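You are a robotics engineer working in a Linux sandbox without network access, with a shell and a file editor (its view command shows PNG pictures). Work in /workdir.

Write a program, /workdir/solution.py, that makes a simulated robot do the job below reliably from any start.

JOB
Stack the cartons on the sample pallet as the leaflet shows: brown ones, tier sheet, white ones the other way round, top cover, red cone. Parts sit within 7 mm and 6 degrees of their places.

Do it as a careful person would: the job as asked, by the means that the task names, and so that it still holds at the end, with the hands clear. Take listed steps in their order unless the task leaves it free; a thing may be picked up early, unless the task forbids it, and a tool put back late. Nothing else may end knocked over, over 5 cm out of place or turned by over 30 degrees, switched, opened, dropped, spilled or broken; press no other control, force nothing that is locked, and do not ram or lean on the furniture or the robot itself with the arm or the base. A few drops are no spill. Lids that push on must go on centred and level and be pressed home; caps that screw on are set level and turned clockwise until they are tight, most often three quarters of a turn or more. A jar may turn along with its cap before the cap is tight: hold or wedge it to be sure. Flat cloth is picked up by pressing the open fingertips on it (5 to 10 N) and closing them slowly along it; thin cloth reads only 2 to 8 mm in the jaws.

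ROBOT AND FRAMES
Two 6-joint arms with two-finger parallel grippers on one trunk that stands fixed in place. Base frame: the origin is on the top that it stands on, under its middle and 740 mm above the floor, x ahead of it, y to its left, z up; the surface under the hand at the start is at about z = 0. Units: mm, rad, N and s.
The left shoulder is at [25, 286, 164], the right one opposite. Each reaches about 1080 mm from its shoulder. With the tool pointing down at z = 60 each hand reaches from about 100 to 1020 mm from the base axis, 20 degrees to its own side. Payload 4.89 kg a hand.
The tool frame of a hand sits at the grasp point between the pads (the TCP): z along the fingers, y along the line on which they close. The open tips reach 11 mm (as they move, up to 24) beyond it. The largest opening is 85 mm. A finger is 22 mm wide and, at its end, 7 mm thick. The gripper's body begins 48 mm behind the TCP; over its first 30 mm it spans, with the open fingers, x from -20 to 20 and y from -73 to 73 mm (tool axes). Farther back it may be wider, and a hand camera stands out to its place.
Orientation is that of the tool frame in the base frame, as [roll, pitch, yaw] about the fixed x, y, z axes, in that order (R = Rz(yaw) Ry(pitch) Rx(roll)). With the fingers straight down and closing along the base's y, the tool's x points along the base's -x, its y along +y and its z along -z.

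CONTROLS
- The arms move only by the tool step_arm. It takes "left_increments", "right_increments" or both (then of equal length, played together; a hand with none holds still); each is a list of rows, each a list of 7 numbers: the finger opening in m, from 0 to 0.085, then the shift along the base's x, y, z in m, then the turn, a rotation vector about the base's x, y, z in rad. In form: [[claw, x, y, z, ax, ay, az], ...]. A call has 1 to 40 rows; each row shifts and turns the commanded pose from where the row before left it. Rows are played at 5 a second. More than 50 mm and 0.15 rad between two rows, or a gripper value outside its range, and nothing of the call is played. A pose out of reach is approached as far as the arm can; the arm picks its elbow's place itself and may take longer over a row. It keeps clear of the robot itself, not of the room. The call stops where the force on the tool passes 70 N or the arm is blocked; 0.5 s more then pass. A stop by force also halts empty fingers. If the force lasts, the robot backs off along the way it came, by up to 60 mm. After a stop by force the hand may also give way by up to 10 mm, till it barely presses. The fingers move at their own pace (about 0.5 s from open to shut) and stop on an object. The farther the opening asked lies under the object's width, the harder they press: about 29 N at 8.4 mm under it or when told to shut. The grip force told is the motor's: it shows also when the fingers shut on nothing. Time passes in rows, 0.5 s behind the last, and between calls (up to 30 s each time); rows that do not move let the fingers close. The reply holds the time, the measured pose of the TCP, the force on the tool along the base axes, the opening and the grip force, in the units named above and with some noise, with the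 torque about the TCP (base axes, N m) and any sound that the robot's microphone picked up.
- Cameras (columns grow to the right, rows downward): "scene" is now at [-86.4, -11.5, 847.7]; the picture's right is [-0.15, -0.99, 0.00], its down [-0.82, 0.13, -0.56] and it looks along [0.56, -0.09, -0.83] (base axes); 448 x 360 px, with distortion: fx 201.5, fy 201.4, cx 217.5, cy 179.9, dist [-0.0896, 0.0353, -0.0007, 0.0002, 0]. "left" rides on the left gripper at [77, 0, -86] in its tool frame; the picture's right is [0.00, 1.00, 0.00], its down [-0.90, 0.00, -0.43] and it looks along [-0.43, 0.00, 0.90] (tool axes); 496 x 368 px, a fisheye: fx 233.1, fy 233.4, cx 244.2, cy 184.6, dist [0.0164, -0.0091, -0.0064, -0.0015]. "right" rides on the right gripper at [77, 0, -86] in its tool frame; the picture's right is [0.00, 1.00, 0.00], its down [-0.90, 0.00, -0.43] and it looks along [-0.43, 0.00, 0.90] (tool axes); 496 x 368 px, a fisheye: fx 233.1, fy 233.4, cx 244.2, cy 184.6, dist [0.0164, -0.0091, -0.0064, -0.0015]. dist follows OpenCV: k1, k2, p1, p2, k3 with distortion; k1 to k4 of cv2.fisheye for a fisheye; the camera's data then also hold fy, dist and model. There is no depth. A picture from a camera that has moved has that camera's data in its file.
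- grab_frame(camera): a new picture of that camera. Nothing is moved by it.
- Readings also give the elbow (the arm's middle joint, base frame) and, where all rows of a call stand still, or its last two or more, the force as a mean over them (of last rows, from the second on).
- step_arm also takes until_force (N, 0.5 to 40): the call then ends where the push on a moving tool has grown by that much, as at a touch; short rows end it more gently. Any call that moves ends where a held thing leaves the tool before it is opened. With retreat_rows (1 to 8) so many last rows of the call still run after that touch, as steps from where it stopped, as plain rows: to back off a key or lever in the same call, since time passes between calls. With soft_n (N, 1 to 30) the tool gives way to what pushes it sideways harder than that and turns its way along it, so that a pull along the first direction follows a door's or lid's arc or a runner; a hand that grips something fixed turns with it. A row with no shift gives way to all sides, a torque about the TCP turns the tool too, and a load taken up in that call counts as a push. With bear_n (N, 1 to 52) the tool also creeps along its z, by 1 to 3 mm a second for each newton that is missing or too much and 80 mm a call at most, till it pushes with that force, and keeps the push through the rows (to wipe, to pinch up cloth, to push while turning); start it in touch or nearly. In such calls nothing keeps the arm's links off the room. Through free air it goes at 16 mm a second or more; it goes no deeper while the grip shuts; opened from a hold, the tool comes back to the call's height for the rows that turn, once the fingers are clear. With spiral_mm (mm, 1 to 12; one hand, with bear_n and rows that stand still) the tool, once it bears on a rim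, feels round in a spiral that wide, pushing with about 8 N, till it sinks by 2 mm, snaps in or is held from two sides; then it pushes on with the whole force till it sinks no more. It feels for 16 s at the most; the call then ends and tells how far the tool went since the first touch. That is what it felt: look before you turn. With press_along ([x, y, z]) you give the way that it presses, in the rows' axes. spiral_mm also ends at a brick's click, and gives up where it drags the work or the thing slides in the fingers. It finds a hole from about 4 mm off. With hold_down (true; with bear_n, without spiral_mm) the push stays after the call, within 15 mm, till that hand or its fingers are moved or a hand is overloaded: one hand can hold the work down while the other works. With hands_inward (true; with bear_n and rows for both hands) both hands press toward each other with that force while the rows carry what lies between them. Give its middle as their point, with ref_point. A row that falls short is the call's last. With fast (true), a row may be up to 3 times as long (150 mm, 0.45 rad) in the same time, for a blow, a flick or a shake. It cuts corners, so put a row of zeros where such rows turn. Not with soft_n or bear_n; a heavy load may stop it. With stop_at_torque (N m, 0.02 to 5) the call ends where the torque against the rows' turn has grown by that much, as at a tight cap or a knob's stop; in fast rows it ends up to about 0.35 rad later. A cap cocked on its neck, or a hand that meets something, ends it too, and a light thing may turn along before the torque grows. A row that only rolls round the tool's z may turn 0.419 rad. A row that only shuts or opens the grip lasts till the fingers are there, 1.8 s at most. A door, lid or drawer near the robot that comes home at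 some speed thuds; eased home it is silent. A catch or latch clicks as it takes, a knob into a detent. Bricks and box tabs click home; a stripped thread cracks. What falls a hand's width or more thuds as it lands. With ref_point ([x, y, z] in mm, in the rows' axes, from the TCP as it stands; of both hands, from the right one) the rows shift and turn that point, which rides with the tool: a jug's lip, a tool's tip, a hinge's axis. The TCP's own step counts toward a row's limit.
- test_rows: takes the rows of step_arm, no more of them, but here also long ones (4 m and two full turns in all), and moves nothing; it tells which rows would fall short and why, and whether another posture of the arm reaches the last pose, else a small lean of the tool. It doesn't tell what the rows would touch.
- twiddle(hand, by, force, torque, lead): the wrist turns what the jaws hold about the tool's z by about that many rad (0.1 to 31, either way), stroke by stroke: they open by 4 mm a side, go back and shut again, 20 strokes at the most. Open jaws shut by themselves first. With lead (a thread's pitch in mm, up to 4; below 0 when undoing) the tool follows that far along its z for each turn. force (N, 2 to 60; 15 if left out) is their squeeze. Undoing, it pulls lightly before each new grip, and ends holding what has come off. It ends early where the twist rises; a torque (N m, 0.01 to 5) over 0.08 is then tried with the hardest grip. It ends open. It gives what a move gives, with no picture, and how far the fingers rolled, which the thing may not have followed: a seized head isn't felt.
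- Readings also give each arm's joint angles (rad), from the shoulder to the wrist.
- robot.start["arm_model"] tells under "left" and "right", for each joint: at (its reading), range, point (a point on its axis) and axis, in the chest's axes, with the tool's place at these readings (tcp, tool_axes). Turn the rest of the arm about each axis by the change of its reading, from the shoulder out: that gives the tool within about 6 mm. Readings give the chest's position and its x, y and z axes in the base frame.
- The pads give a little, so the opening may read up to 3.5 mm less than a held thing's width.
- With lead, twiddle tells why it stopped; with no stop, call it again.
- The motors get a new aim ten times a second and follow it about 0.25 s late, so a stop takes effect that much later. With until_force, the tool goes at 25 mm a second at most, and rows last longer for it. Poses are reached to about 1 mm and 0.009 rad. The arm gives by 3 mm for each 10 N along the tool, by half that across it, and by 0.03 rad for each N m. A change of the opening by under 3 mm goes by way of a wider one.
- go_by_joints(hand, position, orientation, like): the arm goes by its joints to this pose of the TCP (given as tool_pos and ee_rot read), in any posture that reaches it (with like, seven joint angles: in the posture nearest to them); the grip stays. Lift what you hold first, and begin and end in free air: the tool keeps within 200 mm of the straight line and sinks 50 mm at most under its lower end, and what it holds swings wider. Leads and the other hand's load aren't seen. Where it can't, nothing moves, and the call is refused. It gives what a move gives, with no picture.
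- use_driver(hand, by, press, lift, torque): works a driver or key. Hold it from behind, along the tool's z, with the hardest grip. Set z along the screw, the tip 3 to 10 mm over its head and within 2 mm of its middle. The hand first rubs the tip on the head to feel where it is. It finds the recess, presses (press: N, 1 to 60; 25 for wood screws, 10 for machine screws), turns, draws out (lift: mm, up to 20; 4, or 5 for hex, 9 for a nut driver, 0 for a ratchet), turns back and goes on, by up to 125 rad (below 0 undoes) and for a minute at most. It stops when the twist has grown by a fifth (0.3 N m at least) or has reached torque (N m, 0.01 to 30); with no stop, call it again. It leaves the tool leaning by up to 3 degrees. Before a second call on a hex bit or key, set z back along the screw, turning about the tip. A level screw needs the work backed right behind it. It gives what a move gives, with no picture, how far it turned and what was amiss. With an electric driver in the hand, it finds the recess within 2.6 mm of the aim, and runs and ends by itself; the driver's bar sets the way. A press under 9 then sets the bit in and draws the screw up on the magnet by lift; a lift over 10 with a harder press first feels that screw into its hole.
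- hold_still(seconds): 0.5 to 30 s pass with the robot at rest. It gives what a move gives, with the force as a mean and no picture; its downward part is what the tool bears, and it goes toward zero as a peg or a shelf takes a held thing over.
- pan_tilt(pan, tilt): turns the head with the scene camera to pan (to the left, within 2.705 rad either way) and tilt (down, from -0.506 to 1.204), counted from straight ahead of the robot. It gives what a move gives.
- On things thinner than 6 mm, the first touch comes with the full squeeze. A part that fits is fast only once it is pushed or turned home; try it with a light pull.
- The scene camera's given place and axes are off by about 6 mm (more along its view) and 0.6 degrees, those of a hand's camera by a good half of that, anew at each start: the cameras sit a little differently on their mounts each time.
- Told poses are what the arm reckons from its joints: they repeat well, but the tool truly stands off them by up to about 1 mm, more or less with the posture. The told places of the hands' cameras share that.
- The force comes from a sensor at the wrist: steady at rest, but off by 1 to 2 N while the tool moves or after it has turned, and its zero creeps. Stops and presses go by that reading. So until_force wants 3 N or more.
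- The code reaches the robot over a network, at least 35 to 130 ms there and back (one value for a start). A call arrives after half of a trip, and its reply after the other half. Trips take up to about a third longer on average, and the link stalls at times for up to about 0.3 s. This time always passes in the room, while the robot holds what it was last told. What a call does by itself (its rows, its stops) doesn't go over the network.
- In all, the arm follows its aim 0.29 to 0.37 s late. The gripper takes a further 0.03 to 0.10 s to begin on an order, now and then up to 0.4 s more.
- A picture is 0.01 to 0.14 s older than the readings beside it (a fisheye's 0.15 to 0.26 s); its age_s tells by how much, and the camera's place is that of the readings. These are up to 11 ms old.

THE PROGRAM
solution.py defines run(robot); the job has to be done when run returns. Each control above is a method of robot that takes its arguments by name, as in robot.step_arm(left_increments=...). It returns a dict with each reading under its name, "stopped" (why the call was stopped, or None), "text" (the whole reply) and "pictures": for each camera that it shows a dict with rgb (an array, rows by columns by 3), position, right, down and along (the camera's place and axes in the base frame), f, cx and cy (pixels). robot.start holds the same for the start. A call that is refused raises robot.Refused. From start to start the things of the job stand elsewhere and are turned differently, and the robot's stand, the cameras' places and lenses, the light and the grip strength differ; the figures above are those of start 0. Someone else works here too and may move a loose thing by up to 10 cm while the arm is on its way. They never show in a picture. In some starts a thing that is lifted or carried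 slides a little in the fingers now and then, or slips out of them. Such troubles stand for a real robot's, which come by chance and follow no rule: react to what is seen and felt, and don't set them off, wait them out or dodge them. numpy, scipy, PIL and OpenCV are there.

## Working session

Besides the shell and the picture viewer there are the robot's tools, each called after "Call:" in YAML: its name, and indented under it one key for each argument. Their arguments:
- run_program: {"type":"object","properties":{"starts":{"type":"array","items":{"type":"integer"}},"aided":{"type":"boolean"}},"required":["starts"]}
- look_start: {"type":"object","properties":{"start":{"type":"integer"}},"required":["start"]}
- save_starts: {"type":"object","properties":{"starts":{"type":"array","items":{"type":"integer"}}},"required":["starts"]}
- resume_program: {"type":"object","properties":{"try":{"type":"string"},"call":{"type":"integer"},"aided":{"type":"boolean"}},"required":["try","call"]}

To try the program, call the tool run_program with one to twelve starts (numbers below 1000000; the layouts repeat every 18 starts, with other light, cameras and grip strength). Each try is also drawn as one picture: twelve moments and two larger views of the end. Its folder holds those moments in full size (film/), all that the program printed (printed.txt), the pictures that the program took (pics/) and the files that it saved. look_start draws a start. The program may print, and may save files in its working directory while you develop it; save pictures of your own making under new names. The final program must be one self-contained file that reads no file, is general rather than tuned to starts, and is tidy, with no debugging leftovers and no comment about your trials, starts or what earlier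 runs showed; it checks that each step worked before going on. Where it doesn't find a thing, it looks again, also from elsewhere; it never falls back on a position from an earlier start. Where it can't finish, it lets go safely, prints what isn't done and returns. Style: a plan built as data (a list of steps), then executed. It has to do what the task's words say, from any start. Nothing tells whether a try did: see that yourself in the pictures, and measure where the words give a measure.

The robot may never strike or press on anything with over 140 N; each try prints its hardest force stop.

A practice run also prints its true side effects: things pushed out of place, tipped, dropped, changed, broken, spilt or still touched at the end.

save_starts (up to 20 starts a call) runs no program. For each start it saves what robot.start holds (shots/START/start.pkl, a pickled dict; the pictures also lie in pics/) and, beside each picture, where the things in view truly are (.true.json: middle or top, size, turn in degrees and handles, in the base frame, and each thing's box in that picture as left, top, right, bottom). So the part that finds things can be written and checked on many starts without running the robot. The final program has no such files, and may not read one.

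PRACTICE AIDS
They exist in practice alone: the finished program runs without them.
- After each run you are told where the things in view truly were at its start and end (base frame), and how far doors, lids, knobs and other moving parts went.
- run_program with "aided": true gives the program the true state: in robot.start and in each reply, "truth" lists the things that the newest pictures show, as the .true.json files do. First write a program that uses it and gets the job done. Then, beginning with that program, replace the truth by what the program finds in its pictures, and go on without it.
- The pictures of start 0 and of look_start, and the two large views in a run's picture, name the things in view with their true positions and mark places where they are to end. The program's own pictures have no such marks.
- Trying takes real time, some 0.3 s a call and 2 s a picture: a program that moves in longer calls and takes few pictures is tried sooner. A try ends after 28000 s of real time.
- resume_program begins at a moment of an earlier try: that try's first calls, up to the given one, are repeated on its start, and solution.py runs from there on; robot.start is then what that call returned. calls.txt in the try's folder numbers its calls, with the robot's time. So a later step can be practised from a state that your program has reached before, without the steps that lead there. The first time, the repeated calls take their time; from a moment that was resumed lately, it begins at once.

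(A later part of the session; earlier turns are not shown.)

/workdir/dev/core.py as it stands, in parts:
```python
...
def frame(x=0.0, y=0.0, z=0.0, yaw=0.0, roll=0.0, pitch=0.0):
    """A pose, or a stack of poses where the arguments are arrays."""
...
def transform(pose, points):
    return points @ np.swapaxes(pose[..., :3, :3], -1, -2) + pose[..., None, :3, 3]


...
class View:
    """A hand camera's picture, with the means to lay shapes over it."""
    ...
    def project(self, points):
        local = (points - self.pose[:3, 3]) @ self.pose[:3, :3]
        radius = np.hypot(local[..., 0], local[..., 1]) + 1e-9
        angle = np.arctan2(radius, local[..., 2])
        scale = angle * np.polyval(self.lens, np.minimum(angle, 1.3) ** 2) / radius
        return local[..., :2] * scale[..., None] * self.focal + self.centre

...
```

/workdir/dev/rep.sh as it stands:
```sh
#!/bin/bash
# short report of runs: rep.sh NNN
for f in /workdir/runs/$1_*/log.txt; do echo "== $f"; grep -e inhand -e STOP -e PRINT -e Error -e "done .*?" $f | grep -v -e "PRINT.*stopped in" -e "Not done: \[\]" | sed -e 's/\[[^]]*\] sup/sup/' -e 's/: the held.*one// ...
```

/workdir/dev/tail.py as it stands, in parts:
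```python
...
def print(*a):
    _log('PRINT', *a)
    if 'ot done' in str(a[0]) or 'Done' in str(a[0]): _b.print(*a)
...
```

```bash
cd /workdir && dev/rep.sh 018; grep -n -e cone -e leaflet runs/018_start72/log.txt | cut -c1-200 | head -70
```

```text
== /workdir/runs/018_start66/log.txt
== /workdir/runs/018_start68/log.txt
 391.0 c207 PRINT white carton 4: the leaflet is not back in its place
== /workdir/runs/018_start72/log.txt
 132.5 c63   STOP stopped in row 12 (left hand) [174.1, -137.0, 362.6] []
 152.2 c75 PRINT brown carton 3: the leaflet is not to be seen
 165.9 c85 PRINT brown carton 3: the leaflet is not to be seen
 564.9 c302 PRINT red cone: the red cone is not where it was
 570.0 c308 PRINT red cone: the red cone is not where it was
 592.1 c334 PRINT red cone: the fingers missed the leaflet
 608.2 c352 PRINT red cone: the fingers missed the leaflet
 624.4 c370 PRINT red cone: the fingers missed the leaflet
 640.7 c388 PRINT red cone: the fingers missed the leaflet
 660.5 c410 PRINT red cone: the fingers missed the leaflet
 664.1 c413 PRINT Not done: ['red cone']
18:  29.0 c15   loose red cone [350.3 223.7  70.   35.1   0.    0. ] sup 0.93 ev 35 ERR [ 0.3 -1.3  0.   1.1] tilt 0
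40: 114.4 c58     find pic 16 leaflet [ 251.4 -318.7    0.     3.6    0.     0. ] sup 0.88 ev 22 ERR [-0.6 -0.7 -0.5 -0.4] tilt 0
44: 140.9 c67     find pic 17 leaflet [ 154.8 -351.6    0.   -13.     0.     0. ] sup 0.41 ev 0 ERR [-134.2 -153.6  -38.5   -9. ] tilt 23
45: 143.0 c69     find pic 18 leaflet [ 234.7 -160.7    0.    -3.8    0.     0. ] sup 0.46 ev 3 ERR [-54.3  37.3 -38.5   0.2] tilt 23
46: 146.0 c71     find pic 19 leaflet [ 196.3 -160.2    0.   -13.1    0.     0. ] sup 0.46 ev 3 ERR [-92.7  37.8 -38.5  -9.1] tilt 23
47: 149.0 c73     find pic 20 leaflet [ 234.  -174.9    0.    -4.2    0.     0. ] sup 0.44 ev 2 ERR [-55.   23.1 -38.5  -0.2] tilt 23
48: 152.2 c75     find pic 21 leaflet [ 192.5 -182.     0.    -5.4    0.     0. ] sup 0.47 ev 3 ERR [-96.5  16.  -38.5  -1.4] tilt 23
49: 152.2 c75 PRINT brown carton 3: the leaflet is not to be seen
50: 155.1 c77     find pic 22 leaflet [ 155.8 -349.7    0.   -13.4    0.     0. ] sup 0.42 ev 1 ERR [-133.2 -152.7  -38.5   -9.4] tilt 23
51: 157.2 c79     find pic 23 leaflet [ 234.3 -176.4    0.    -4.2    0.     0. ] sup 0.44 ev 2 ERR [-54.7  20.6 -38.5  -0.2] tilt 23
52: 160.0 c81     find pic 24 leaflet [ 187.1 -146.8    0.   -18.2    0.     0. ] sup 0.45 ev 2 ERR [-101.9   50.2  -38.5  -14.2] tilt 23
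53: 162.7 c83     find pic 25 leaflet [ 234.5 -172.3    0.    -3.9    0.     0. ] sup 0.42 ev 1 ERR [-54.5  24.7 -38.5   0.1] tilt 23
54: 165.9 c85     find pic 26 leaflet [ 232.3 -183.9    0.    -4.5    0.     0. ] sup 0.61 ev 9 ERR [-56.7  13.1 -38.5  -0.5] tilt 23
55: 165.9 c85 PRINT brown carton 3: the leaflet is not to be seen
56: 168.7 c87     find pic 27 leaflet [ 155.8 -347.7    0.   -13.3    0.     0. ] sup 0.44 ev 2 ERR [-133.2 -151.7  -38.5   -9.3] tilt 22
57: 170.8 c89     find pic 28 leaflet [ 232.6 -172.7    0.    -4.9    0.     0. ] sup 0.34 ev -3 ERR [-56.4  23.3 -38.5  -0.9] tilt 22
58: 172.8 c91     find pic 29 leaflet [ 208.1 -156.3    0.   -18.9    0.     0. ] sup 0.40 ev 0 ERR [-80.9  39.7 -38.5 -14.9] tilt 22
59: 174.9 c93     find pic 30 leaflet [ 226.7 -190.3    0.    -0.7    0.     0. ] sup 0.53 ev 6 ERR [-18.3  -1.3 -13.5   5.3] tilt 4
60: 178.0 c95     find pic 31 leaflet [ 245.  -184.2    0.    -5.7    0.     0. ] sup 0.71 ev 14 ERR [ -0.    4.8 -13.5   0.3] tilt 4
63: 210.4 c105     find pic 32 leaflet [ 246.9 -318.     0.     5.9    0.     0. ] sup 0.91 ev 23 ERR [-0.1 -0.  -0.5 -0.1] tilt 0
67: 215.2 c108   loose red cone [ 276.8 -269.3   70.    84.3    0.     0. ] sup 0.56 ev 10 ERR [ -73.2 -494.3    0.   -39.7] tilt 0
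71: 215.2 c108   loose red cone [350.3 223.7  70.   35.1   0.    0. ] sup 0.93 ev 35 ERR [ 0.3 -1.3  0.   1.1] tilt 0
76: 229.7 c114     find pic 35 leaflet [ 246.8 -318.5    0.     5.8    0.     0. ] sup 0.91 ev 23 ERR [-0.2 -0.5 -0.5 -0.2] tilt 0
91: 270.5 c131   loose red cone [ 276.8 -269.3   70.    84.3    0.     0. ] sup 0.56 ev 10 ERR [ -73.2 -494.3    0.   -39.7] tilt 0
94: 270.5 c131   loose red cone [350.3 223.7  70.   35.1   0.    0. ] sup 0.93 ev 35 ERR [ 0.3 -1.3  0.   1.1] tilt 0
152: 460.4 c239     find pic 66 leaflet [ 250.  -318.3    0.     5.7    0.     0. ] sup 0.86 ev 22 ERR [ 0.  -0.3 -0.5 -0.3] tilt 0
187: 559.4 c299 STEP red cone
188: 559.4 c299   chose left red cone [ 276.8 -269.3   70.    84.3    0.     0. ] sup 0.56 ev 10 ERR [ -73.2 -494.3    0.   -39.7] tilt 0
189: 564.9 c302     pick pic 82 red cone [ 264.5 -270.7   70.    91.1    0.     0. ] sup 0.41 ev 1 ERR [ -85.5 -495.7   -0.   -32.9] tilt 0
190: 564.9 c302 PRINT red cone: the red cone is not where it was
191: 567.5 c305   loose red cone [350.3 223.7  70.   35.1   0.    0. ] sup 0.93 ev 35 ERR [ 0.3 -1.3  0.   1.1] tilt 0
192: 567.5 c305 STEP red cone
193: 567.5 c305   chose left red cone [350.3 223.7  70.   35.1   0.    0. ] sup 0.93 ev 35 ERR [ 0.3 -1.3  0.   1.1] tilt 0
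194: 570.0 c308     pick pic 84 red cone [350.3 223.7  70.   35.1   0.    0. ] sup 0.00 ev -inf ERR [ 0.3 -1.3  0.   1.1] tilt 0
195: 570.0 c308 PRINT red cone: the red cone is not where it was
196: 572.4 c311 STEP red cone
197: 579.4 c321     find pic 89 leaflet [ 227.4 -319.6    0.     8.3    0.     0. ] sup 0.61 ev 13 ERR [-0.6 -0.6 -0.5  0.3] tilt 0
198: 580.8 c323     find pic 90 leaflet [ 228.9 -332.7    0.     8.1    0.     0. ] sup 0.54 ev 9 ERR [  0.9 -13.7  -0.5   0.1] tilt 0
199: 582.3 c325     find pic 91 leaflet [ 227.3 -319.6    0.     8.2    0.     0. ] sup 0.61 ev 13 ERR [-0.7 -0.6 -0.5  0.2] tilt 0
200: 583.8 c327     find pic 92 leaflet [ 229.  -332.8    0.     8.1    0.     0. ] sup 0.54 ev 9 ERR [  1.  -13.8  -0.5   0.1] tilt 0
201: 585.5 c329     find pic 93 leaflet [ 228.9 -332.7    0.     8.1    0.     0. ] sup 0.53 ev 9 ERR [  0.9 -13.7  -0.5   0.1] tilt 0
203: 592.1 c334 PRINT red cone: the fingers missed the leaflet
204: 594.4 c337 STEP red cone
205: 601.1 c347     find pic 98 leaflet [ 228.9 -332.5    0.     8.1    0.     0. ] sup 0.54 ev 9 ERR [  0.9 -13.5  -0.5   0.1] tilt 0
207: 608.2 c352 PRINT red cone: the fingers missed the leaflet
208: 611.1 c355 STEP red cone
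209: 617.9 c365     find pic 103 leaflet [ 228.9 -332.4    0.     8.2    0.     0. ] sup 0.53 ev 9 ERR [  0.9 -13.4  -0.5   0.2] tilt 0
211: 624.4 c370 PRINT red cone: the fingers missed the leaflet
212: 626.7 c373 STEP red cone
213: 633.6 c383     find pic 108 leaflet [ 228.9 -332.5    0.     8.1    0.     0. ] sup 0.54 ev 9 ERR [  0.9 -13.5  -0.5   0.1] tilt 0
215: 640.7 c388 PRINT red cone: the fingers missed the leaflet
216: 643.6 c391 STEP red cone
217: 650.4 c401     find pic 113 leaflet [ 227.3 -319.5    0.     8.2    0.     0. ] sup 0.61 ev 13 ERR [-0.7 -0.5 -0.5  0.2] tilt 0
218: 651.9 c403     find pic 114 leaflet [ 229.  -332.5    0.     8.2    0.     0. ] sup 0.53 ev 9 ERR [  1.  -13.5  -0.5   0.2] tilt 0
219: 653.4 c405     find pic 115 leaflet [ 228.9 -332.5    0.     8.1    0.     0. ] sup 0.54 ev 9 ERR [  0.9 -13.5  -0.5   0.1] tilt 0
221: 660.5 c410 PRINT red cone: the fingers missed the leaflet
222: 664.1 c413 PRINT Not done: ['red cone']
```

View /workdir/runs/018_start72/film.png

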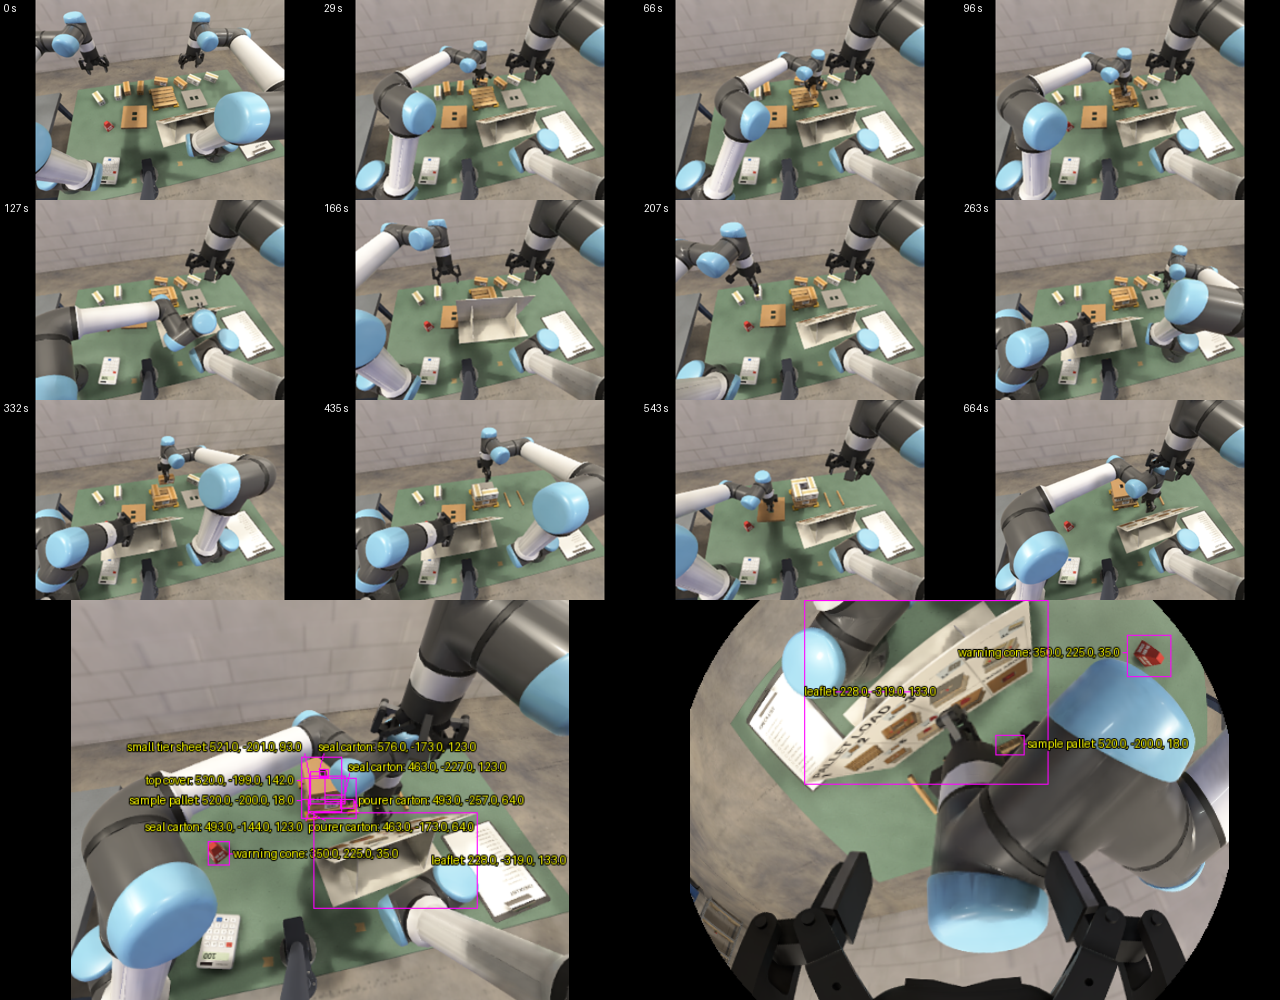

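```bash
cd /workdir && cat dev/show.py; python dev/show.py runs/018_start72/pics.pkl 1 3 33 82 83 84 85 89; sed -n 38,44p runs/018_start72/log.txt | cut -c1-220; grep -n leaflet runs/018_start68/log.txt | cut -c1-200; grep -n "feel" runs/018_start68/log.txt | grep -v "op 6[0-9]\.\|op 4[0-9]\." | cut -c1-200
```

```text
import pickle,cv2,numpy as np,sys
P=pickle.load(open(sys.argv[1],'rb')); sc=float(sys.argv[2]); nc=int(sys.argv[3])
idx=[int(a) for a in sys.argv[4:]] or range(len(P))
ims=[]
for i in idx:
    im=cv2.resize(P[i]['rgb'][:,:,::-1],(int(496*sc),int(368*sc)),interpolation=cv2.INTER_CUBIC); cv2.putText(im,f"{i} {P[i].get('tag','')}",(3,16),0,0.55,(0,255,255),1); ims.append(im)
while len(ims)%nc: ims.append(ims[0]*0)
cv2.imwrite('dev/t.png',np.vstack([np.hstack(ims[i:i+nc]) for i in range(0,len(ims),nc)]))
 108.2 c55   done xx.........
 108.2 c55 STEP brown carton 3
 114.4 c58     find pic 16 leaflet [ 251.4 -318.7    0.     3.6    0.     0. ] sup 0.88 ev 22 ERR [-0.6 -0.7 -0.5 -0.4] tilt 0
 125.6 c60     feel False short by [ 0.1 -0.5  0.3] op 60.2 grip 0.1 F [-0.7, 0.2, 0.1] [-0.02, -0.05, 0.03]
 132.5 c63   STOP stopped in row 12 (left hand): the held thing left the tool; the commanded pose is now the measured one [174.1, -137.0, 362.6] []
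 132.5 c63 PRINT brown carton 3: stopped in row 12 (left hand): the held thing left the tool; the commanded pose is now the measured one
 140.9 c67     find pic 17 leaflet [ 154.8 -351.6    0.   -13.     0.     0. ] sup 0.41 ev 0 ERR [-134.2 -153.6  -38.5   -9. ] tilt 23
29:  87.9 c38     find pic 11 leaflet [ 198.4 -163.2    0.     0.9    0.     0. ] sup 0.92 ev 23 ERR [-0.6  0.8 -0.5 -0.1] tilt 0
130: 391.0 c207     find pic 54 leaflet [ 195.8 -128.1    0.     8.1    0.     0. ] sup 0.86 ev 22 ERR [ 0.8 -0.1 -0.5  0.1] tilt 0
131: 391.0 c207 PRINT white carton 4: the leaflet is not back in its place
132: 392.8 c209     find pic 55 leaflet [ 195.8 -128.2    0.     8.     0.     0. ] sup 0.88 ev 22 ERR [ 0.8 -0.2 -0.5  0. ] tilt 0
135: 420.8 c219     find pic 56 leaflet [ 191.6 -164.4    0.     0.4    0.     0. ] sup 0.93 ev 24 ERR [ 0.6  0.6 -0.5 -0.6] tilt 0
89: 251.9 c126     feel False short by [-0.7  0.1 -0.1] op 28.5 grip 0.0 F [-0.1, 0.2, -1.1] [-0.03, -0.01, 0.0]
92: 265.5 c135     feel True short by [ 0.2  0.  10.8] op 15.6 grip 22.4 F [0.2, 0.8, 1.1] [-0.07, 0.0, -0.01]
129: 382.0 c203     feel True short by [-0.4 -0.1 34.8] op 3.1 grip 40.6 F [0.1, -0.6, -2.9] [-0.03, 0.14, 0.02]
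134: 411.8 c215     feel True short by [-1.8 -0.8  5.5] op 2.7 grip 40.0 F [0.4, -0.3, -3.0] [-0.03, 0.07, 0.02]
160: 478.6 c252     feel False short by [-0.1  0.2 -0.5] op 28.5 grip 0.0 F [0.1, 0.0, 0.3] [0.0, 0.01, 0.0]
163: 494.1 c261     feel True short by [ 0.  -0.1 10.9] op 15.6 grip 22.9 F [0.7, -1.0, 1.5] [0.11, 0.02, 0.01]
171: 522.2 c277     feel True short by [-0.2  0.1  8.6] op 32.4 grip 25.0 F [-0.2, -0.3, 1.2] [0.04, -0.1, -0.01]
```

View /workdir/dev/t.png

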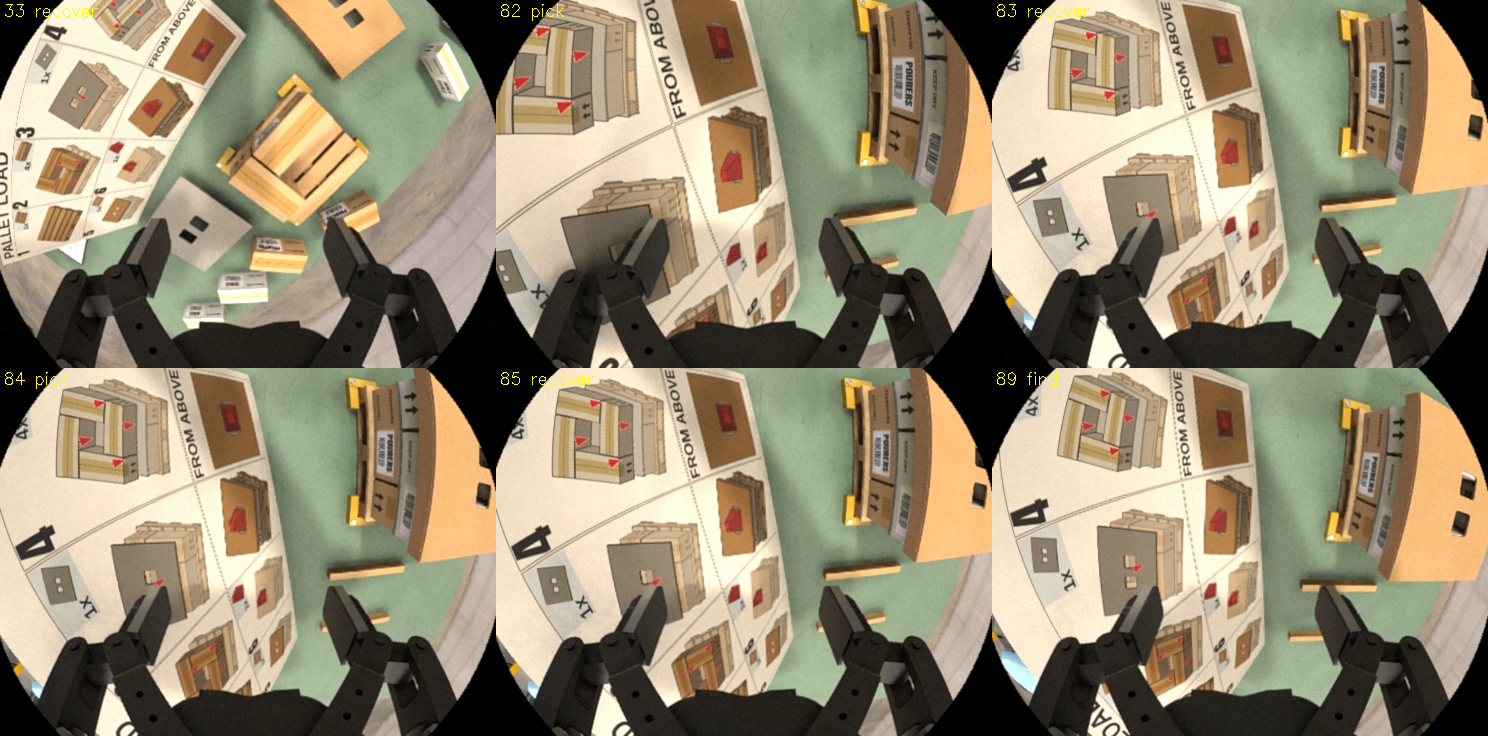

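```bash
cd /workdir && sed -n 298,312p runs/018_start72/calls.txt | cut -c1-400; python - <<'E'
import pickle,numpy as np
np.set_printoptions(precision=1,suppress=True)
P=pickle.load(open('runs/018_start72/pics.pkl','rb'))
for i in range(80,95): print(i,P[i]['tag'],P[i]['hand'][:3,3], np.degrees(np.arctan2(P[i]['hand'][1,0],P[i]['hand'][0,0])))
E
ls runs/018_start72/film
```

```text
298 559.4 s step_arm
299 559.5 s grab_frame
300 561.1 s step_arm
301 564.9 s step_arm
302 564.9 s grab_frame
303 566.6 s step_arm
304 567.5 s step_arm
305 567.6 s grab_frame
306 569.0 s step_arm
307 570.0 s step_arm
308 570.0 s grab_frame
309 571.4 s step_arm
310 572.4 s step_arm
311 572.4 s grab_frame
312 573.9 s step_arm
80 check_hold [ 521.1 -200.7  217.9] -0.0233392301046467
81 inspect [ 520.  -200.9  252.3] -0.37773122648693624
82 pick [ 276.8 -270.   171.6] -95.60331677722976
83 recover [ 275.7 -268.1  214.7] -94.57199274599427
84 pick [ 275.7 -268.1  214.7] -94.57199274599427
85 recover [ 275.7 -268.1  214.7] -94.57199274599427
86 survey [ 275.7 -268.1  214.7] -94.57199274599427
87 survey [ 275.7 -268.1  214.7] -94.57199274599427
88 survey [ 275.7 -268.1  214.7] -94.57199274599427
89 find [ 288.9 -266.4  224.3] -87.12354140929357
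90 find [ 288.7 -266.5  224.3] -87.12354140929357
91 find [ 288.7 -266.5  224.3] -87.12354140929357
92 find [ 288.7 -266.5  224.3] -87.12354140929357
93 find [ 288.7 -266.5  224.3] -87.12354140929357
94 recover [ 287.7 -267.3  224.1] -86.60787939367583
00_0s.png
01_29s.png
02_66s.png
03_96s.png
04_127s.png
05_166s.png
06_207s.png
07_263s.png
08_332s.png
09_435s.png
10_543s.png
11_664s.png
```

```bash
cd /workdir && ls runs | sed 's/_start.*//' | uniq -c | tr '\n' ' '; echo; grep -H "left the tool" runs/*/log.txt runs/*/printed.txt 2>/dev/null | grep -v PRINT | cut -c1-230
```

```text
      1 002       1 003       1 004       1 005       1 006       1 007       2 008       1 009       4 010      12 012       6 013       2 014       6 015      12 016       7 017       3 018 
runs/010_start0/log.txt:    194.3 right at [ 656.2 -653.5  130.2] goal [ 655.9 -653.9  131. ] op 0.0 ['stopped in row 6 (right hand): the held thing left the tool; the commanded pose is now the measured one']
runs/010_start0/log.txt:stopped in row 6 (right hand): the held thing left the tool; the commanded pose is now the measured one
runs/010_start11/log.txt:    337.6 left at [389.1 183.2 151. ] goal [389. 184. 152.] op 0.0 ['stopped in row 6 (left hand): the held thing left the tool; the commanded pose is now the measured one']
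runs/010_start11/log.txt:stopped in row 6 (left hand): the held thing left the tool; the commanded pose is now the measured one
runs/010_start3/log.txt:    228.0 right at [ 526.7 -367.5  216.2] goal [ 463. -165.  216.] op 0.0 ['heard: thud', 'stopped in row 13 (right hand): the held thing left the tool; the commanded pose is now the measured one']
runs/010_start3/log.txt:stopped in row 13 (right hand): the held thing left the tool; the commanded pose is now the measured one
runs/010_start3/log.txt:    313.6 left at [612.5 125.5 205.2] goal [ 577. -135.  216.] op 0.0 ['heard: thud', 'stopped in row 10 (left hand): the held thing left the tool; the commanded pose is now the measured one']
runs/010_start3/log.txt:stopped in row 10 (left hand): the held thing left the tool; the commanded pose is now the measured one
runs/014_start54/log.txt:  87.1 c42   STOP stopped in row 6 (left hand): the held thing left the tool; the commanded pose is now the measured one [668.7, 75.1, 130.3] []
runs/015_start57/log.txt: 428.4 c229   STOP stopped in row 12 (left hand): the held thing left the tool; the commanded pose is now the measured one [577.8, -20.5, 220.0] ['heard: thud']
runs/015_start57/log.txt: 538.2 c298   STOP stopped in row 6 (left hand): the held thing left the tool; the commanded pose is now the measured one [423.2, 289.4, 151.8] []
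runs/015_start58/log.txt: 164.5 c80   STOP stopped in row 6 (right hand): the held thing left the tool; the commanded pose is now the measured one [683.7, -229.0, 131.1] []
runs/015_start58/log.txt: 227.0 c114   STOP stopped in row 10 (right hand): the held thing left the tool; the commanded pose is now the measured one [604.5, -228.8, 162.0] ['heard: thud']
runs/015_start58/log.txt: 393.0 c210   STOP stopped in row 9 (left hand): the held thing left the tool; the commanded pose is now the measured one [583.9, 119.0, 190.1] ['heard: thud']
runs/016_start67/log.txt: 387.2 c215   STOP stopped in row 11 (left hand): the held thing left the tool; the commanded pose is now the measured one [580.4, 164.5, 209.3] ['heard: thud']
runs/016_start69/log.txt: 564.8 c324   STOP stopped in row 11 (left hand): the held thing left the tool; the commanded pose is now the measured one [479.6, 80.6, 254.3] ['heard: thud']
runs/017_start62/log.txt: 222.5 c112   STOP stopped in row 6 (left hand): the held thing left the tool; the commanded pose is now the measured one [399.9, 214.8, 152.1] []
runs/017_start62/log.txt: 222.5 c112 UPSET stopped in row 6 (left hand): the held thing left the tool; the commanded pose is now the measured one
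runs/018_start72/log.txt: 132.5 c63   STOP stopped in row 12 (left hand): the held thing left the tool; the commanded pose is now the measured one [174.1, -137.0, 362.6] []
runs/014_start54/printed.txt:87 brown carton 2: the left hand did not get there: stopped in row 6 (left hand): the held thing left the tool; t
runs/015_start57/printed.txt:428 white carton 3: the left hand did not get there: stopped in row 12 (left hand): the held thing left the tool; 
runs/015_start57/printed.txt:538 red cone: the left hand did not get there: stopped in row 6 (left hand): the held thing left the tool; the com
runs/015_start58/printed.txt:164 brown carton 3: the right hand did not get there: stopped in row 6 (right hand): the held thing left the tool;
runs/015_start58/printed.txt:227 brown carton 4: the right hand did not get there: stopped in row 10 (right hand): the held thing left the tool
runs/015_start58/printed.txt:393 white carton 3: the left hand did not get there: stopped in row 9 (left hand): the held thing left the tool; t
```

```bash
cd /workdir && cat dev/drop.py; cat dev/kin.py | head -60; python - <<'E'
import pickle
s=pickle.load(open('shots/0/start.pkl','rb'))
print(s['arm_model']['left'])
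E
```

```text
def _run(robot):
    plan = make_plan(); s = Stacker(robot, plan); arm = s.left
    rng = np.random.default_rng(int(robot.start['pictures']['left']['f'] * 100))
    s.right.rise(400); s.right.move(s.right.way_out[-1]); s.survey()
    things = [t for t in s.loose if arm.reaches(t.pose)]
    things.sort(key=lambda t: [BROWN, WHITE, CONE, COVER, SHEET].index(t.shape))
    n = 0
    if things[1].shape is BROWN and rng.random() < 0.8:
        s.stack(plan[0]); things = [t for t in things if t in s.loose]
    s.stack_height = lambda: 95 if n < 2 else 125
    for t in things:
        try:
            hold = frame(0, 0, -t.shape.grip.height)
            s.pick(t.shape, t.pose, hold); arm.rise(arm.pose[2, 3] + 85)
            a = [-0.5, 1.2, 0.2, 2.0, 1.4, 1.6, 1.6][n] + rng.uniform(-.3, .3); r = rng.uniform(80, 112) / max(abs(np.cos(a)), abs(np.sin(a))) + 30 * (t.shape is COVER)
            goal = frame(*s.deck[:2, 3] + r * np.array([np.cos(a), np.sin(a)]), 0, rng.uniform(-PI, PI)); goal = arm.facing(goal, PI)
            s.carry(goal, t.shape.size[2] + t.shape.grip.height); arm.move(claw=t.shape.grip.opening); n += 1
            c = goal[:2, 3] + rng.uniform(-30, 30, 2)
            for turn in (-1.6, 0, 1.6):
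                arm.look(frame(*c, 260, arm.bearing(goal) + turn) @ frame(-20), claw=85); _S['pics'][-1].update(tag='drop', c=c, shape=t.shape.name)
            _log('DROP', t.shape.name, [(u['name'][:6], u['centre'], u['tilt']) for u in _S['truth'] if _N.get(u['name']) == t.shape.name and norm(u['centre'][:2] - c) < 160])
        except Upset as u: _log('UPSET', u); arm.rise(200, claw=85)
import numpy as np, pickle, json
from scipy.spatial.transform import Rotation as Rot
def down(yaw, pitch=0.0):
    R = Rot.from_euler('z', yaw).as_matrix() @ np.diag([1., -1., -1.])
    return R @ Rot.from_euler('y', pitch).as_matrix()
def rv(w):
    import cv2
    return cv2.Rodrigues(np.asarray(w,float))[0]
class Arm:
    def __init__(s,start,hand):
        m=start['arm_model'][hand]; C=np.array(start['chest position']); 
        s.at=np.array(m['at']); s.rng=np.array(m['range']); s.pt=np.array(m['point'])+C; s.ax=np.array(m['axis'])
        s.tcp=np.array(m['tcp'])+C; s.R=np.array(m['tool_axes']).T
    def fk(s,q):
        R=np.eye(3); t=np.zeros(3); P=[];A=[]
        for i in range(7):
            p=R@s.pt[i]+t; a=R@s.ax[i]; P.append(p);A.append(a)
            Q=rv(a*(q[i]-s.at[i])); R=Q@R; t=Q@(t-p)+p
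        return R@s.tcp+t,R@s.R,np.array(P),np.array(A)
    def ik(s,p,R,q=None):
        q=np.array(s.at if q is None else q,float)
        for _ in range(60):
            p0,R0,P,A=s.fk(q)
            e=np.r_[(p-p0)/300,Rot.from_matrix(R@R0.T).as_rotvec()]
            if np.linalg.norm(e)<1e-3: return q
            J=np.vstack([np.cross(A,p0-P).T/300,A.T])
            d=J.T@np.linalg.solve(J@J.T+1e-3*np.eye(6),e)
            q+=d*min(1,0.4/np.abs(d).max())
        return None
def truth(s):
    T={}
    for c in ['scene','left','right']:
        for t in json.load(open(f'/workdir/shots/{s}/pics/000_{c}.true.json'))['things']:
            T[(t['name'],tuple(t['centre']))]=t
    return list(T.values())
if __name__=='__main__':
  for s in range(18):
    d=pickle.load(open(f'shots/{s}/start.pkl','rb')); T=truth(s)
    L=[t for t in T if t['name']=='leaflet']
    if not L: print(s,'no leaflet',len(T)); continue
    L=L[0]; a=np.radians(L['yaw']-90); n=np.array([np.cos(a),np.sin(a),0]); sd=np.array([-n[1],n[0],0])
    top=np.array(L['centre'])-44*n; top[2]=264
    E=top+np.linspace(-210,210,85)[:,None]*sd
    out=[]
    for t in T:
        if t['name']=='leaflet': continue
        cl=[]
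        for h in('left','right'):
            A=Arm(d,h); p=np.array(t['centre']); p[2]=t['foot_top_z'][1]-(10 if 'carton' in t['name'] else -10)
            q=A.ik(p,down(np.pi))
            if q is None: cl.append(-99); continue
            _,_,P,X=A.fk(q); el=P[3]+X[1]*((P[1]-P[3])@X[1])
            U=P[1]+np.linspace(0,1,86)[:,None]*(el-P[1])
            cl.append(round(np.linalg.norm(U[:,None]-E[None],axis=2).min()))
        if max(cl)<90: out.append((t['name'][:6],t['centre'][:2],cl))
    print(s,len(T),L['centre'],L['yaw'],out)
{'at': [0.25534, 0.08936, 0.0, 1.45211, 1.54165, 1.57045, 0.25552], 'range': [[-2.96706, 2.96706], [-1.65806, 1.95477], [0.0, 0.0], [0.03491, 2.86234], [-1.15192, 4.76475], [-2.96706, 2.96706], [-3.05433, 3.05433]], 'point': [[60.0, 420.0, 0.0], [25.1, 286.5, 0.0], [25.1, 286.5, 0.0], [94.9, 403.6, 423.3], [474.1, 304.7, 434.8], [442.0, 181.8, 434.8], [538.7, 156.5, 334.8]], 'axis': [[0.0, 0.0, -1.0], [0.2526, 0.9676, 0.0], [0.0, 0.0, 0.0], [0.2526, 0.9676, 0.0], [-0.2526, -0.9676, 0.0], [0.9676, -0.2526, 0.0001], [0.0, 0.0004, 1.0]], 'slides': [False, False, False, False, False, False, False], 'tcp': [538.7, 156.4, 192.8], 'tool_axes': [[-1.0, -0.0001, 0.0], [-0.0001, 1.0, -0.0004], [0.0, -0.0004, -1.0]]}
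```

```bash
cd /workdir && python - <<'E'
import pickle,numpy as np,cv2,glob
np.set_printoptions(precision=1,suppress=True)
N={'pourer carton':'brown carton','seal carton':'white carton','small tier sheet':'tier sheet','top cover':'top cover','warning cone':'red cone'}
ims=[];D=[]
for f in sorted(glob.glob('runs/017_*/pics.pkl')):
    P=[p for p in pickle.load(open(f,'rb')) if p['tag']=='drop']
    for i in range(0,len(P),3):
        T={}
        for p in P[i:i+3]:
            for t in p['truth']: T[(t['name'],tuple(t['centre']))]=t
        c=[t for t in T.values() if N.get(t['name'])==P[i]['shape']]
        print(len(D),f[9:16],P[i]['shape'],P[i]['c'],[(t['centre'],t['tilt'],t['yaw']) for t in c if np.linalg.norm(t['centre'][:2]-P[i]['c'])<170])
        im=P[i+1]['rgb'][20:260,110:390,::-1].copy(); cv2.putText(im,str(len(D)),(3,16),0,0.6,(0,255,255),2); ims.append(im); D.append((P[i:i+3],list(T.values())))
print(c[0])
pickle.dump(D,open('dev/drops.pkl','wb'))
while len(ims)%6: ims.append(ims[0]*0)
cv2.imwrite('dev/t.png',np.vstack([np.hstack(ims[i:i+6]) for i in range(0,len(ims),6)]))
E
```

```text
0 start54 brown carton [ 604.  -263.1] [([682.0, -215.0, 28.0], 0, -112.0), ([493.0, -257.0, 64.0], 0, -180.0), ([632.0, -372.0, 28.0], 0, -149.0), ([617.0, -277.0, 62.0], 17, 98.0)]
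1 start54 white carton [ 572.  -118.8] [([610.0, -60.0, 25.0], 90, -21.0)]
2 start54 white carton [ 601.8 -179. ] [([610.0, -60.0, 25.0], 90, -21.0), ([601.0, -183.0, 73.0], 10, 170.0)]
3 start54 red cone [ 501.8 -122.3] [([486.0, -39.0, 35.0], 93, 18.0)]
4 start54 top cover [547.4 -82.4] [([517.0, -65.0, 61.0], 25, 177.0)]
5 start57 brown carton [ 604.4 -213.5] [([686.0, -240.0, 28.0], 0, -48.0), ([494.0, -206.0, 64.0], 0, 0.0), ([637.0, -376.0, 28.0], 0, 151.0), ([545.0, -282.0, 34.0], 64, -6.0)]
6 start57 white carton [572.3 -69.3] [([607.0, -6.0, 25.0], 90, 166.0)]
7 start57 white carton [ 602.1 -129.4] [([636.0, -124.0, 52.0], 30, -180.0), ([607.0, -6.0, 25.0], 90, 166.0)]
8 start57 red cone [502.1 -72.8] [([465.0, 28.0, 19.0], 103, -87.0)]
9 start57 top cover [547.7 -32.8] [([495.0, -2.0, 51.0], 8, 169.0)]
10 start58 brown carton [ 604.5 -211.9] [([690.0, -219.0, 28.0], 0, 76.0), ([493.0, -207.0, 64.0], 0, 180.0), ([628.0, -244.0, 55.0], 33, 74.0)]
11 start58 white carton [572.5 -67.6] [([607.0, -3.0, 25.0], 90, -16.0)]
12 start58 white carton [ 602.3 -127.8] [([605.0, -132.0, 64.0], 0, 169.0), ([607.0, -3.0, 25.0], 90, -16.0)]
13 start58 red cone [502.2 -71.1] [([470.0, 2.0, 39.0], 66, 14.0)]
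14 start58 top cover [547.9 -31.2] [([513.0, 17.0, 59.0], 25, -8.0)]
15 start62 brown carton [ 605.5 -213.6] [([493.0, -207.0, 64.0], 0, -180.0), ([666.0, -235.0, 25.0], 90, 86.0)]
16 start62 brown carton [573.5 -69.4] [([613.0, -7.0, 25.0], 90, -16.0), ([493.0, -207.0, 64.0], 0, -180.0)]
17 start62 white carton [ 603.3 -129.5] [([636.0, -136.0, 52.0], 31, 180.0)]
18 start62 white carton [503.2 -72.8] [([486.0, -37.0, 60.0], 9, -69.0), ([636.0, -136.0, 52.0], 31, 180.0)]
19 start62 top cover [548.9 -32.9] [([499.0, -24.0, 57.0], 5, -11.0)]
20 start63 brown carton [ 587.4 -199.2] [([637.0, -318.0, 28.0], 0, 178.0), ([683.0, -157.0, 28.0], 0, -86.0), ([603.0, -195.0, 64.0], 0, -80.0)]
21 start63 white carton [526.2 -70.6] [([533.0, -64.0, 64.0], 0, -81.0)]
22 start63 white carton [ 644.1 -140.8] [([533.0, -64.0, 64.0], 0, -81.0)]
23 start63 red cone [492.9 -43.7] [([347.0, -65.0, 25.0], 108, 67.0)]
24 start63 top cover [565.2  13.1] [([585.0, -33.0, 62.0], 37, -71.0)]
25 start66 brown carton [ 604.7 -213.3] [([689.0, -231.0, 28.0], 0, -170.0), ([491.0, -207.0, 64.0], 0, 180.0), ([666.0, -361.0, 28.0], 0, -92.0), ([571.0, -266.0, 50.0], 78, 61.0)]
26 start66 white carton [572.7 -69.1] [([611.0, -6.0, 25.0], 90, -16.0)]
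27 start66 white carton [ 602.5 -129.2] [([632.0, -134.0, 53.0], 34, 180.0), ([611.0, -6.0, 25.0], 90, -16.0)]
28 start66 red cone [502.5 -72.6] [([456.0, 24.0, 19.0], 103, 111.0)]
29 start66 top cover [548.1 -32.6] [([493.0, -2.0, 51.0], 9, -12.0)]
30 start68 brown carton [ 587.  -198.8] [([637.0, -296.0, 28.0], 0, -178.0), ([602.0, -194.0, 64.0], 0, -80.0), ([667.0, -153.0, 28.0], 0, -93.0)]
31 start68 white carton [525.9 -70.2] [([533.0, -64.0, 64.0], 0, 98.0)]
32 start68 white carton [ 643.8 -140.5] [([530.0, -65.0, 64.0], 0, 98.0), ([629.0, -44.0, 49.0], 90, -144.0)]
33 start68 red cone [492.6 -43.4] []
34 start68 top cover [564.8  13.4] [([579.0, 16.0, 69.0], 29, -59.0)]
{'name': 'top cover', 'centre': [579.0, 16.0, 69.0], 'size': [176.0, 176.0, 23.0], 'yaw': -59.0, 'tilt': 29, 'foot_top_z': [0.0, 138.0]}
```

View /workdir/dev/t.png

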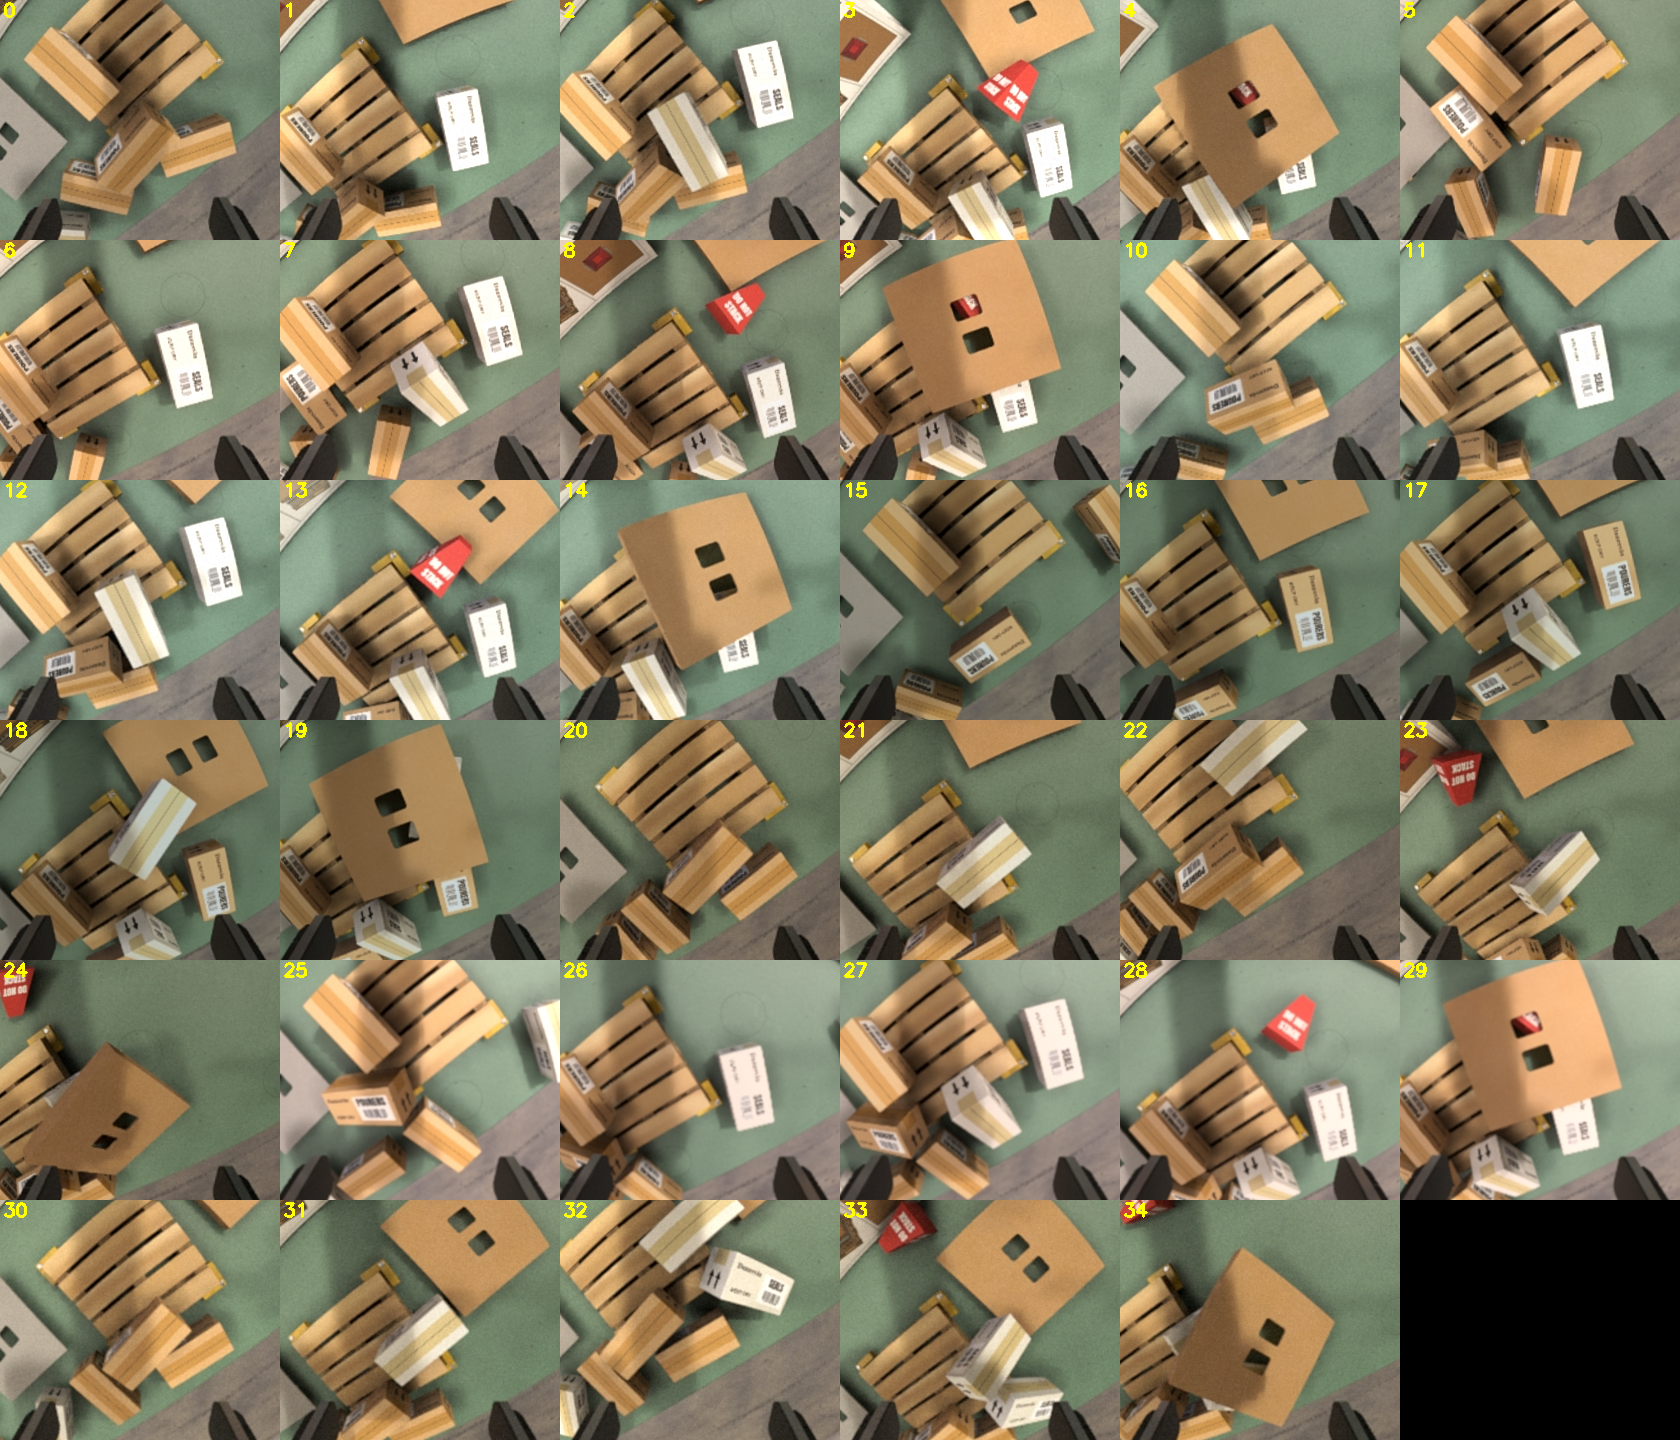

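```bash
cd /workdir && cp dev/core.py dev/core_v2.py && python - <<'E'
import pickle,numpy as np,cv2,sys
sys.path.insert(0,'dev')
from core import *
D=pickle.load(open('dev/drops.pkl','rb'))
# rectified side faces
ims=[]
for k in (1,6,11,26,15,16):
    P,T=D[k]
    t=min([t for t in T if t['tilt']==90 and 'carton' in t['name']],key=lambda t:norm(t['centre'][:2]-P[0]['c']))
    row=[]
    for p in P:
        v=View(p,p['hand'],p['opening'],p['mount'])
        pose=frame(*t['centre'][:2],50,np.radians(t['yaw']))
        X,Y=np.meshgrid(np.arange(-65,65,1/3),np.arange(35,-35,-1/3))
        px=v.project(transform(pose,np.c_[X.ravel(),Y.ravel(),0*X.ravel()])).reshape(*X.shape,2)
        row.append(cv2.remap(p['rgb'][:,:,::-1],np.float32(px),None,cv2.INTER_CUBIC))
    ims.append(np.hstack(row))
cv2.imwrite('dev/t.png',np.vstack(ims))
E
```

```text
(no output)
```

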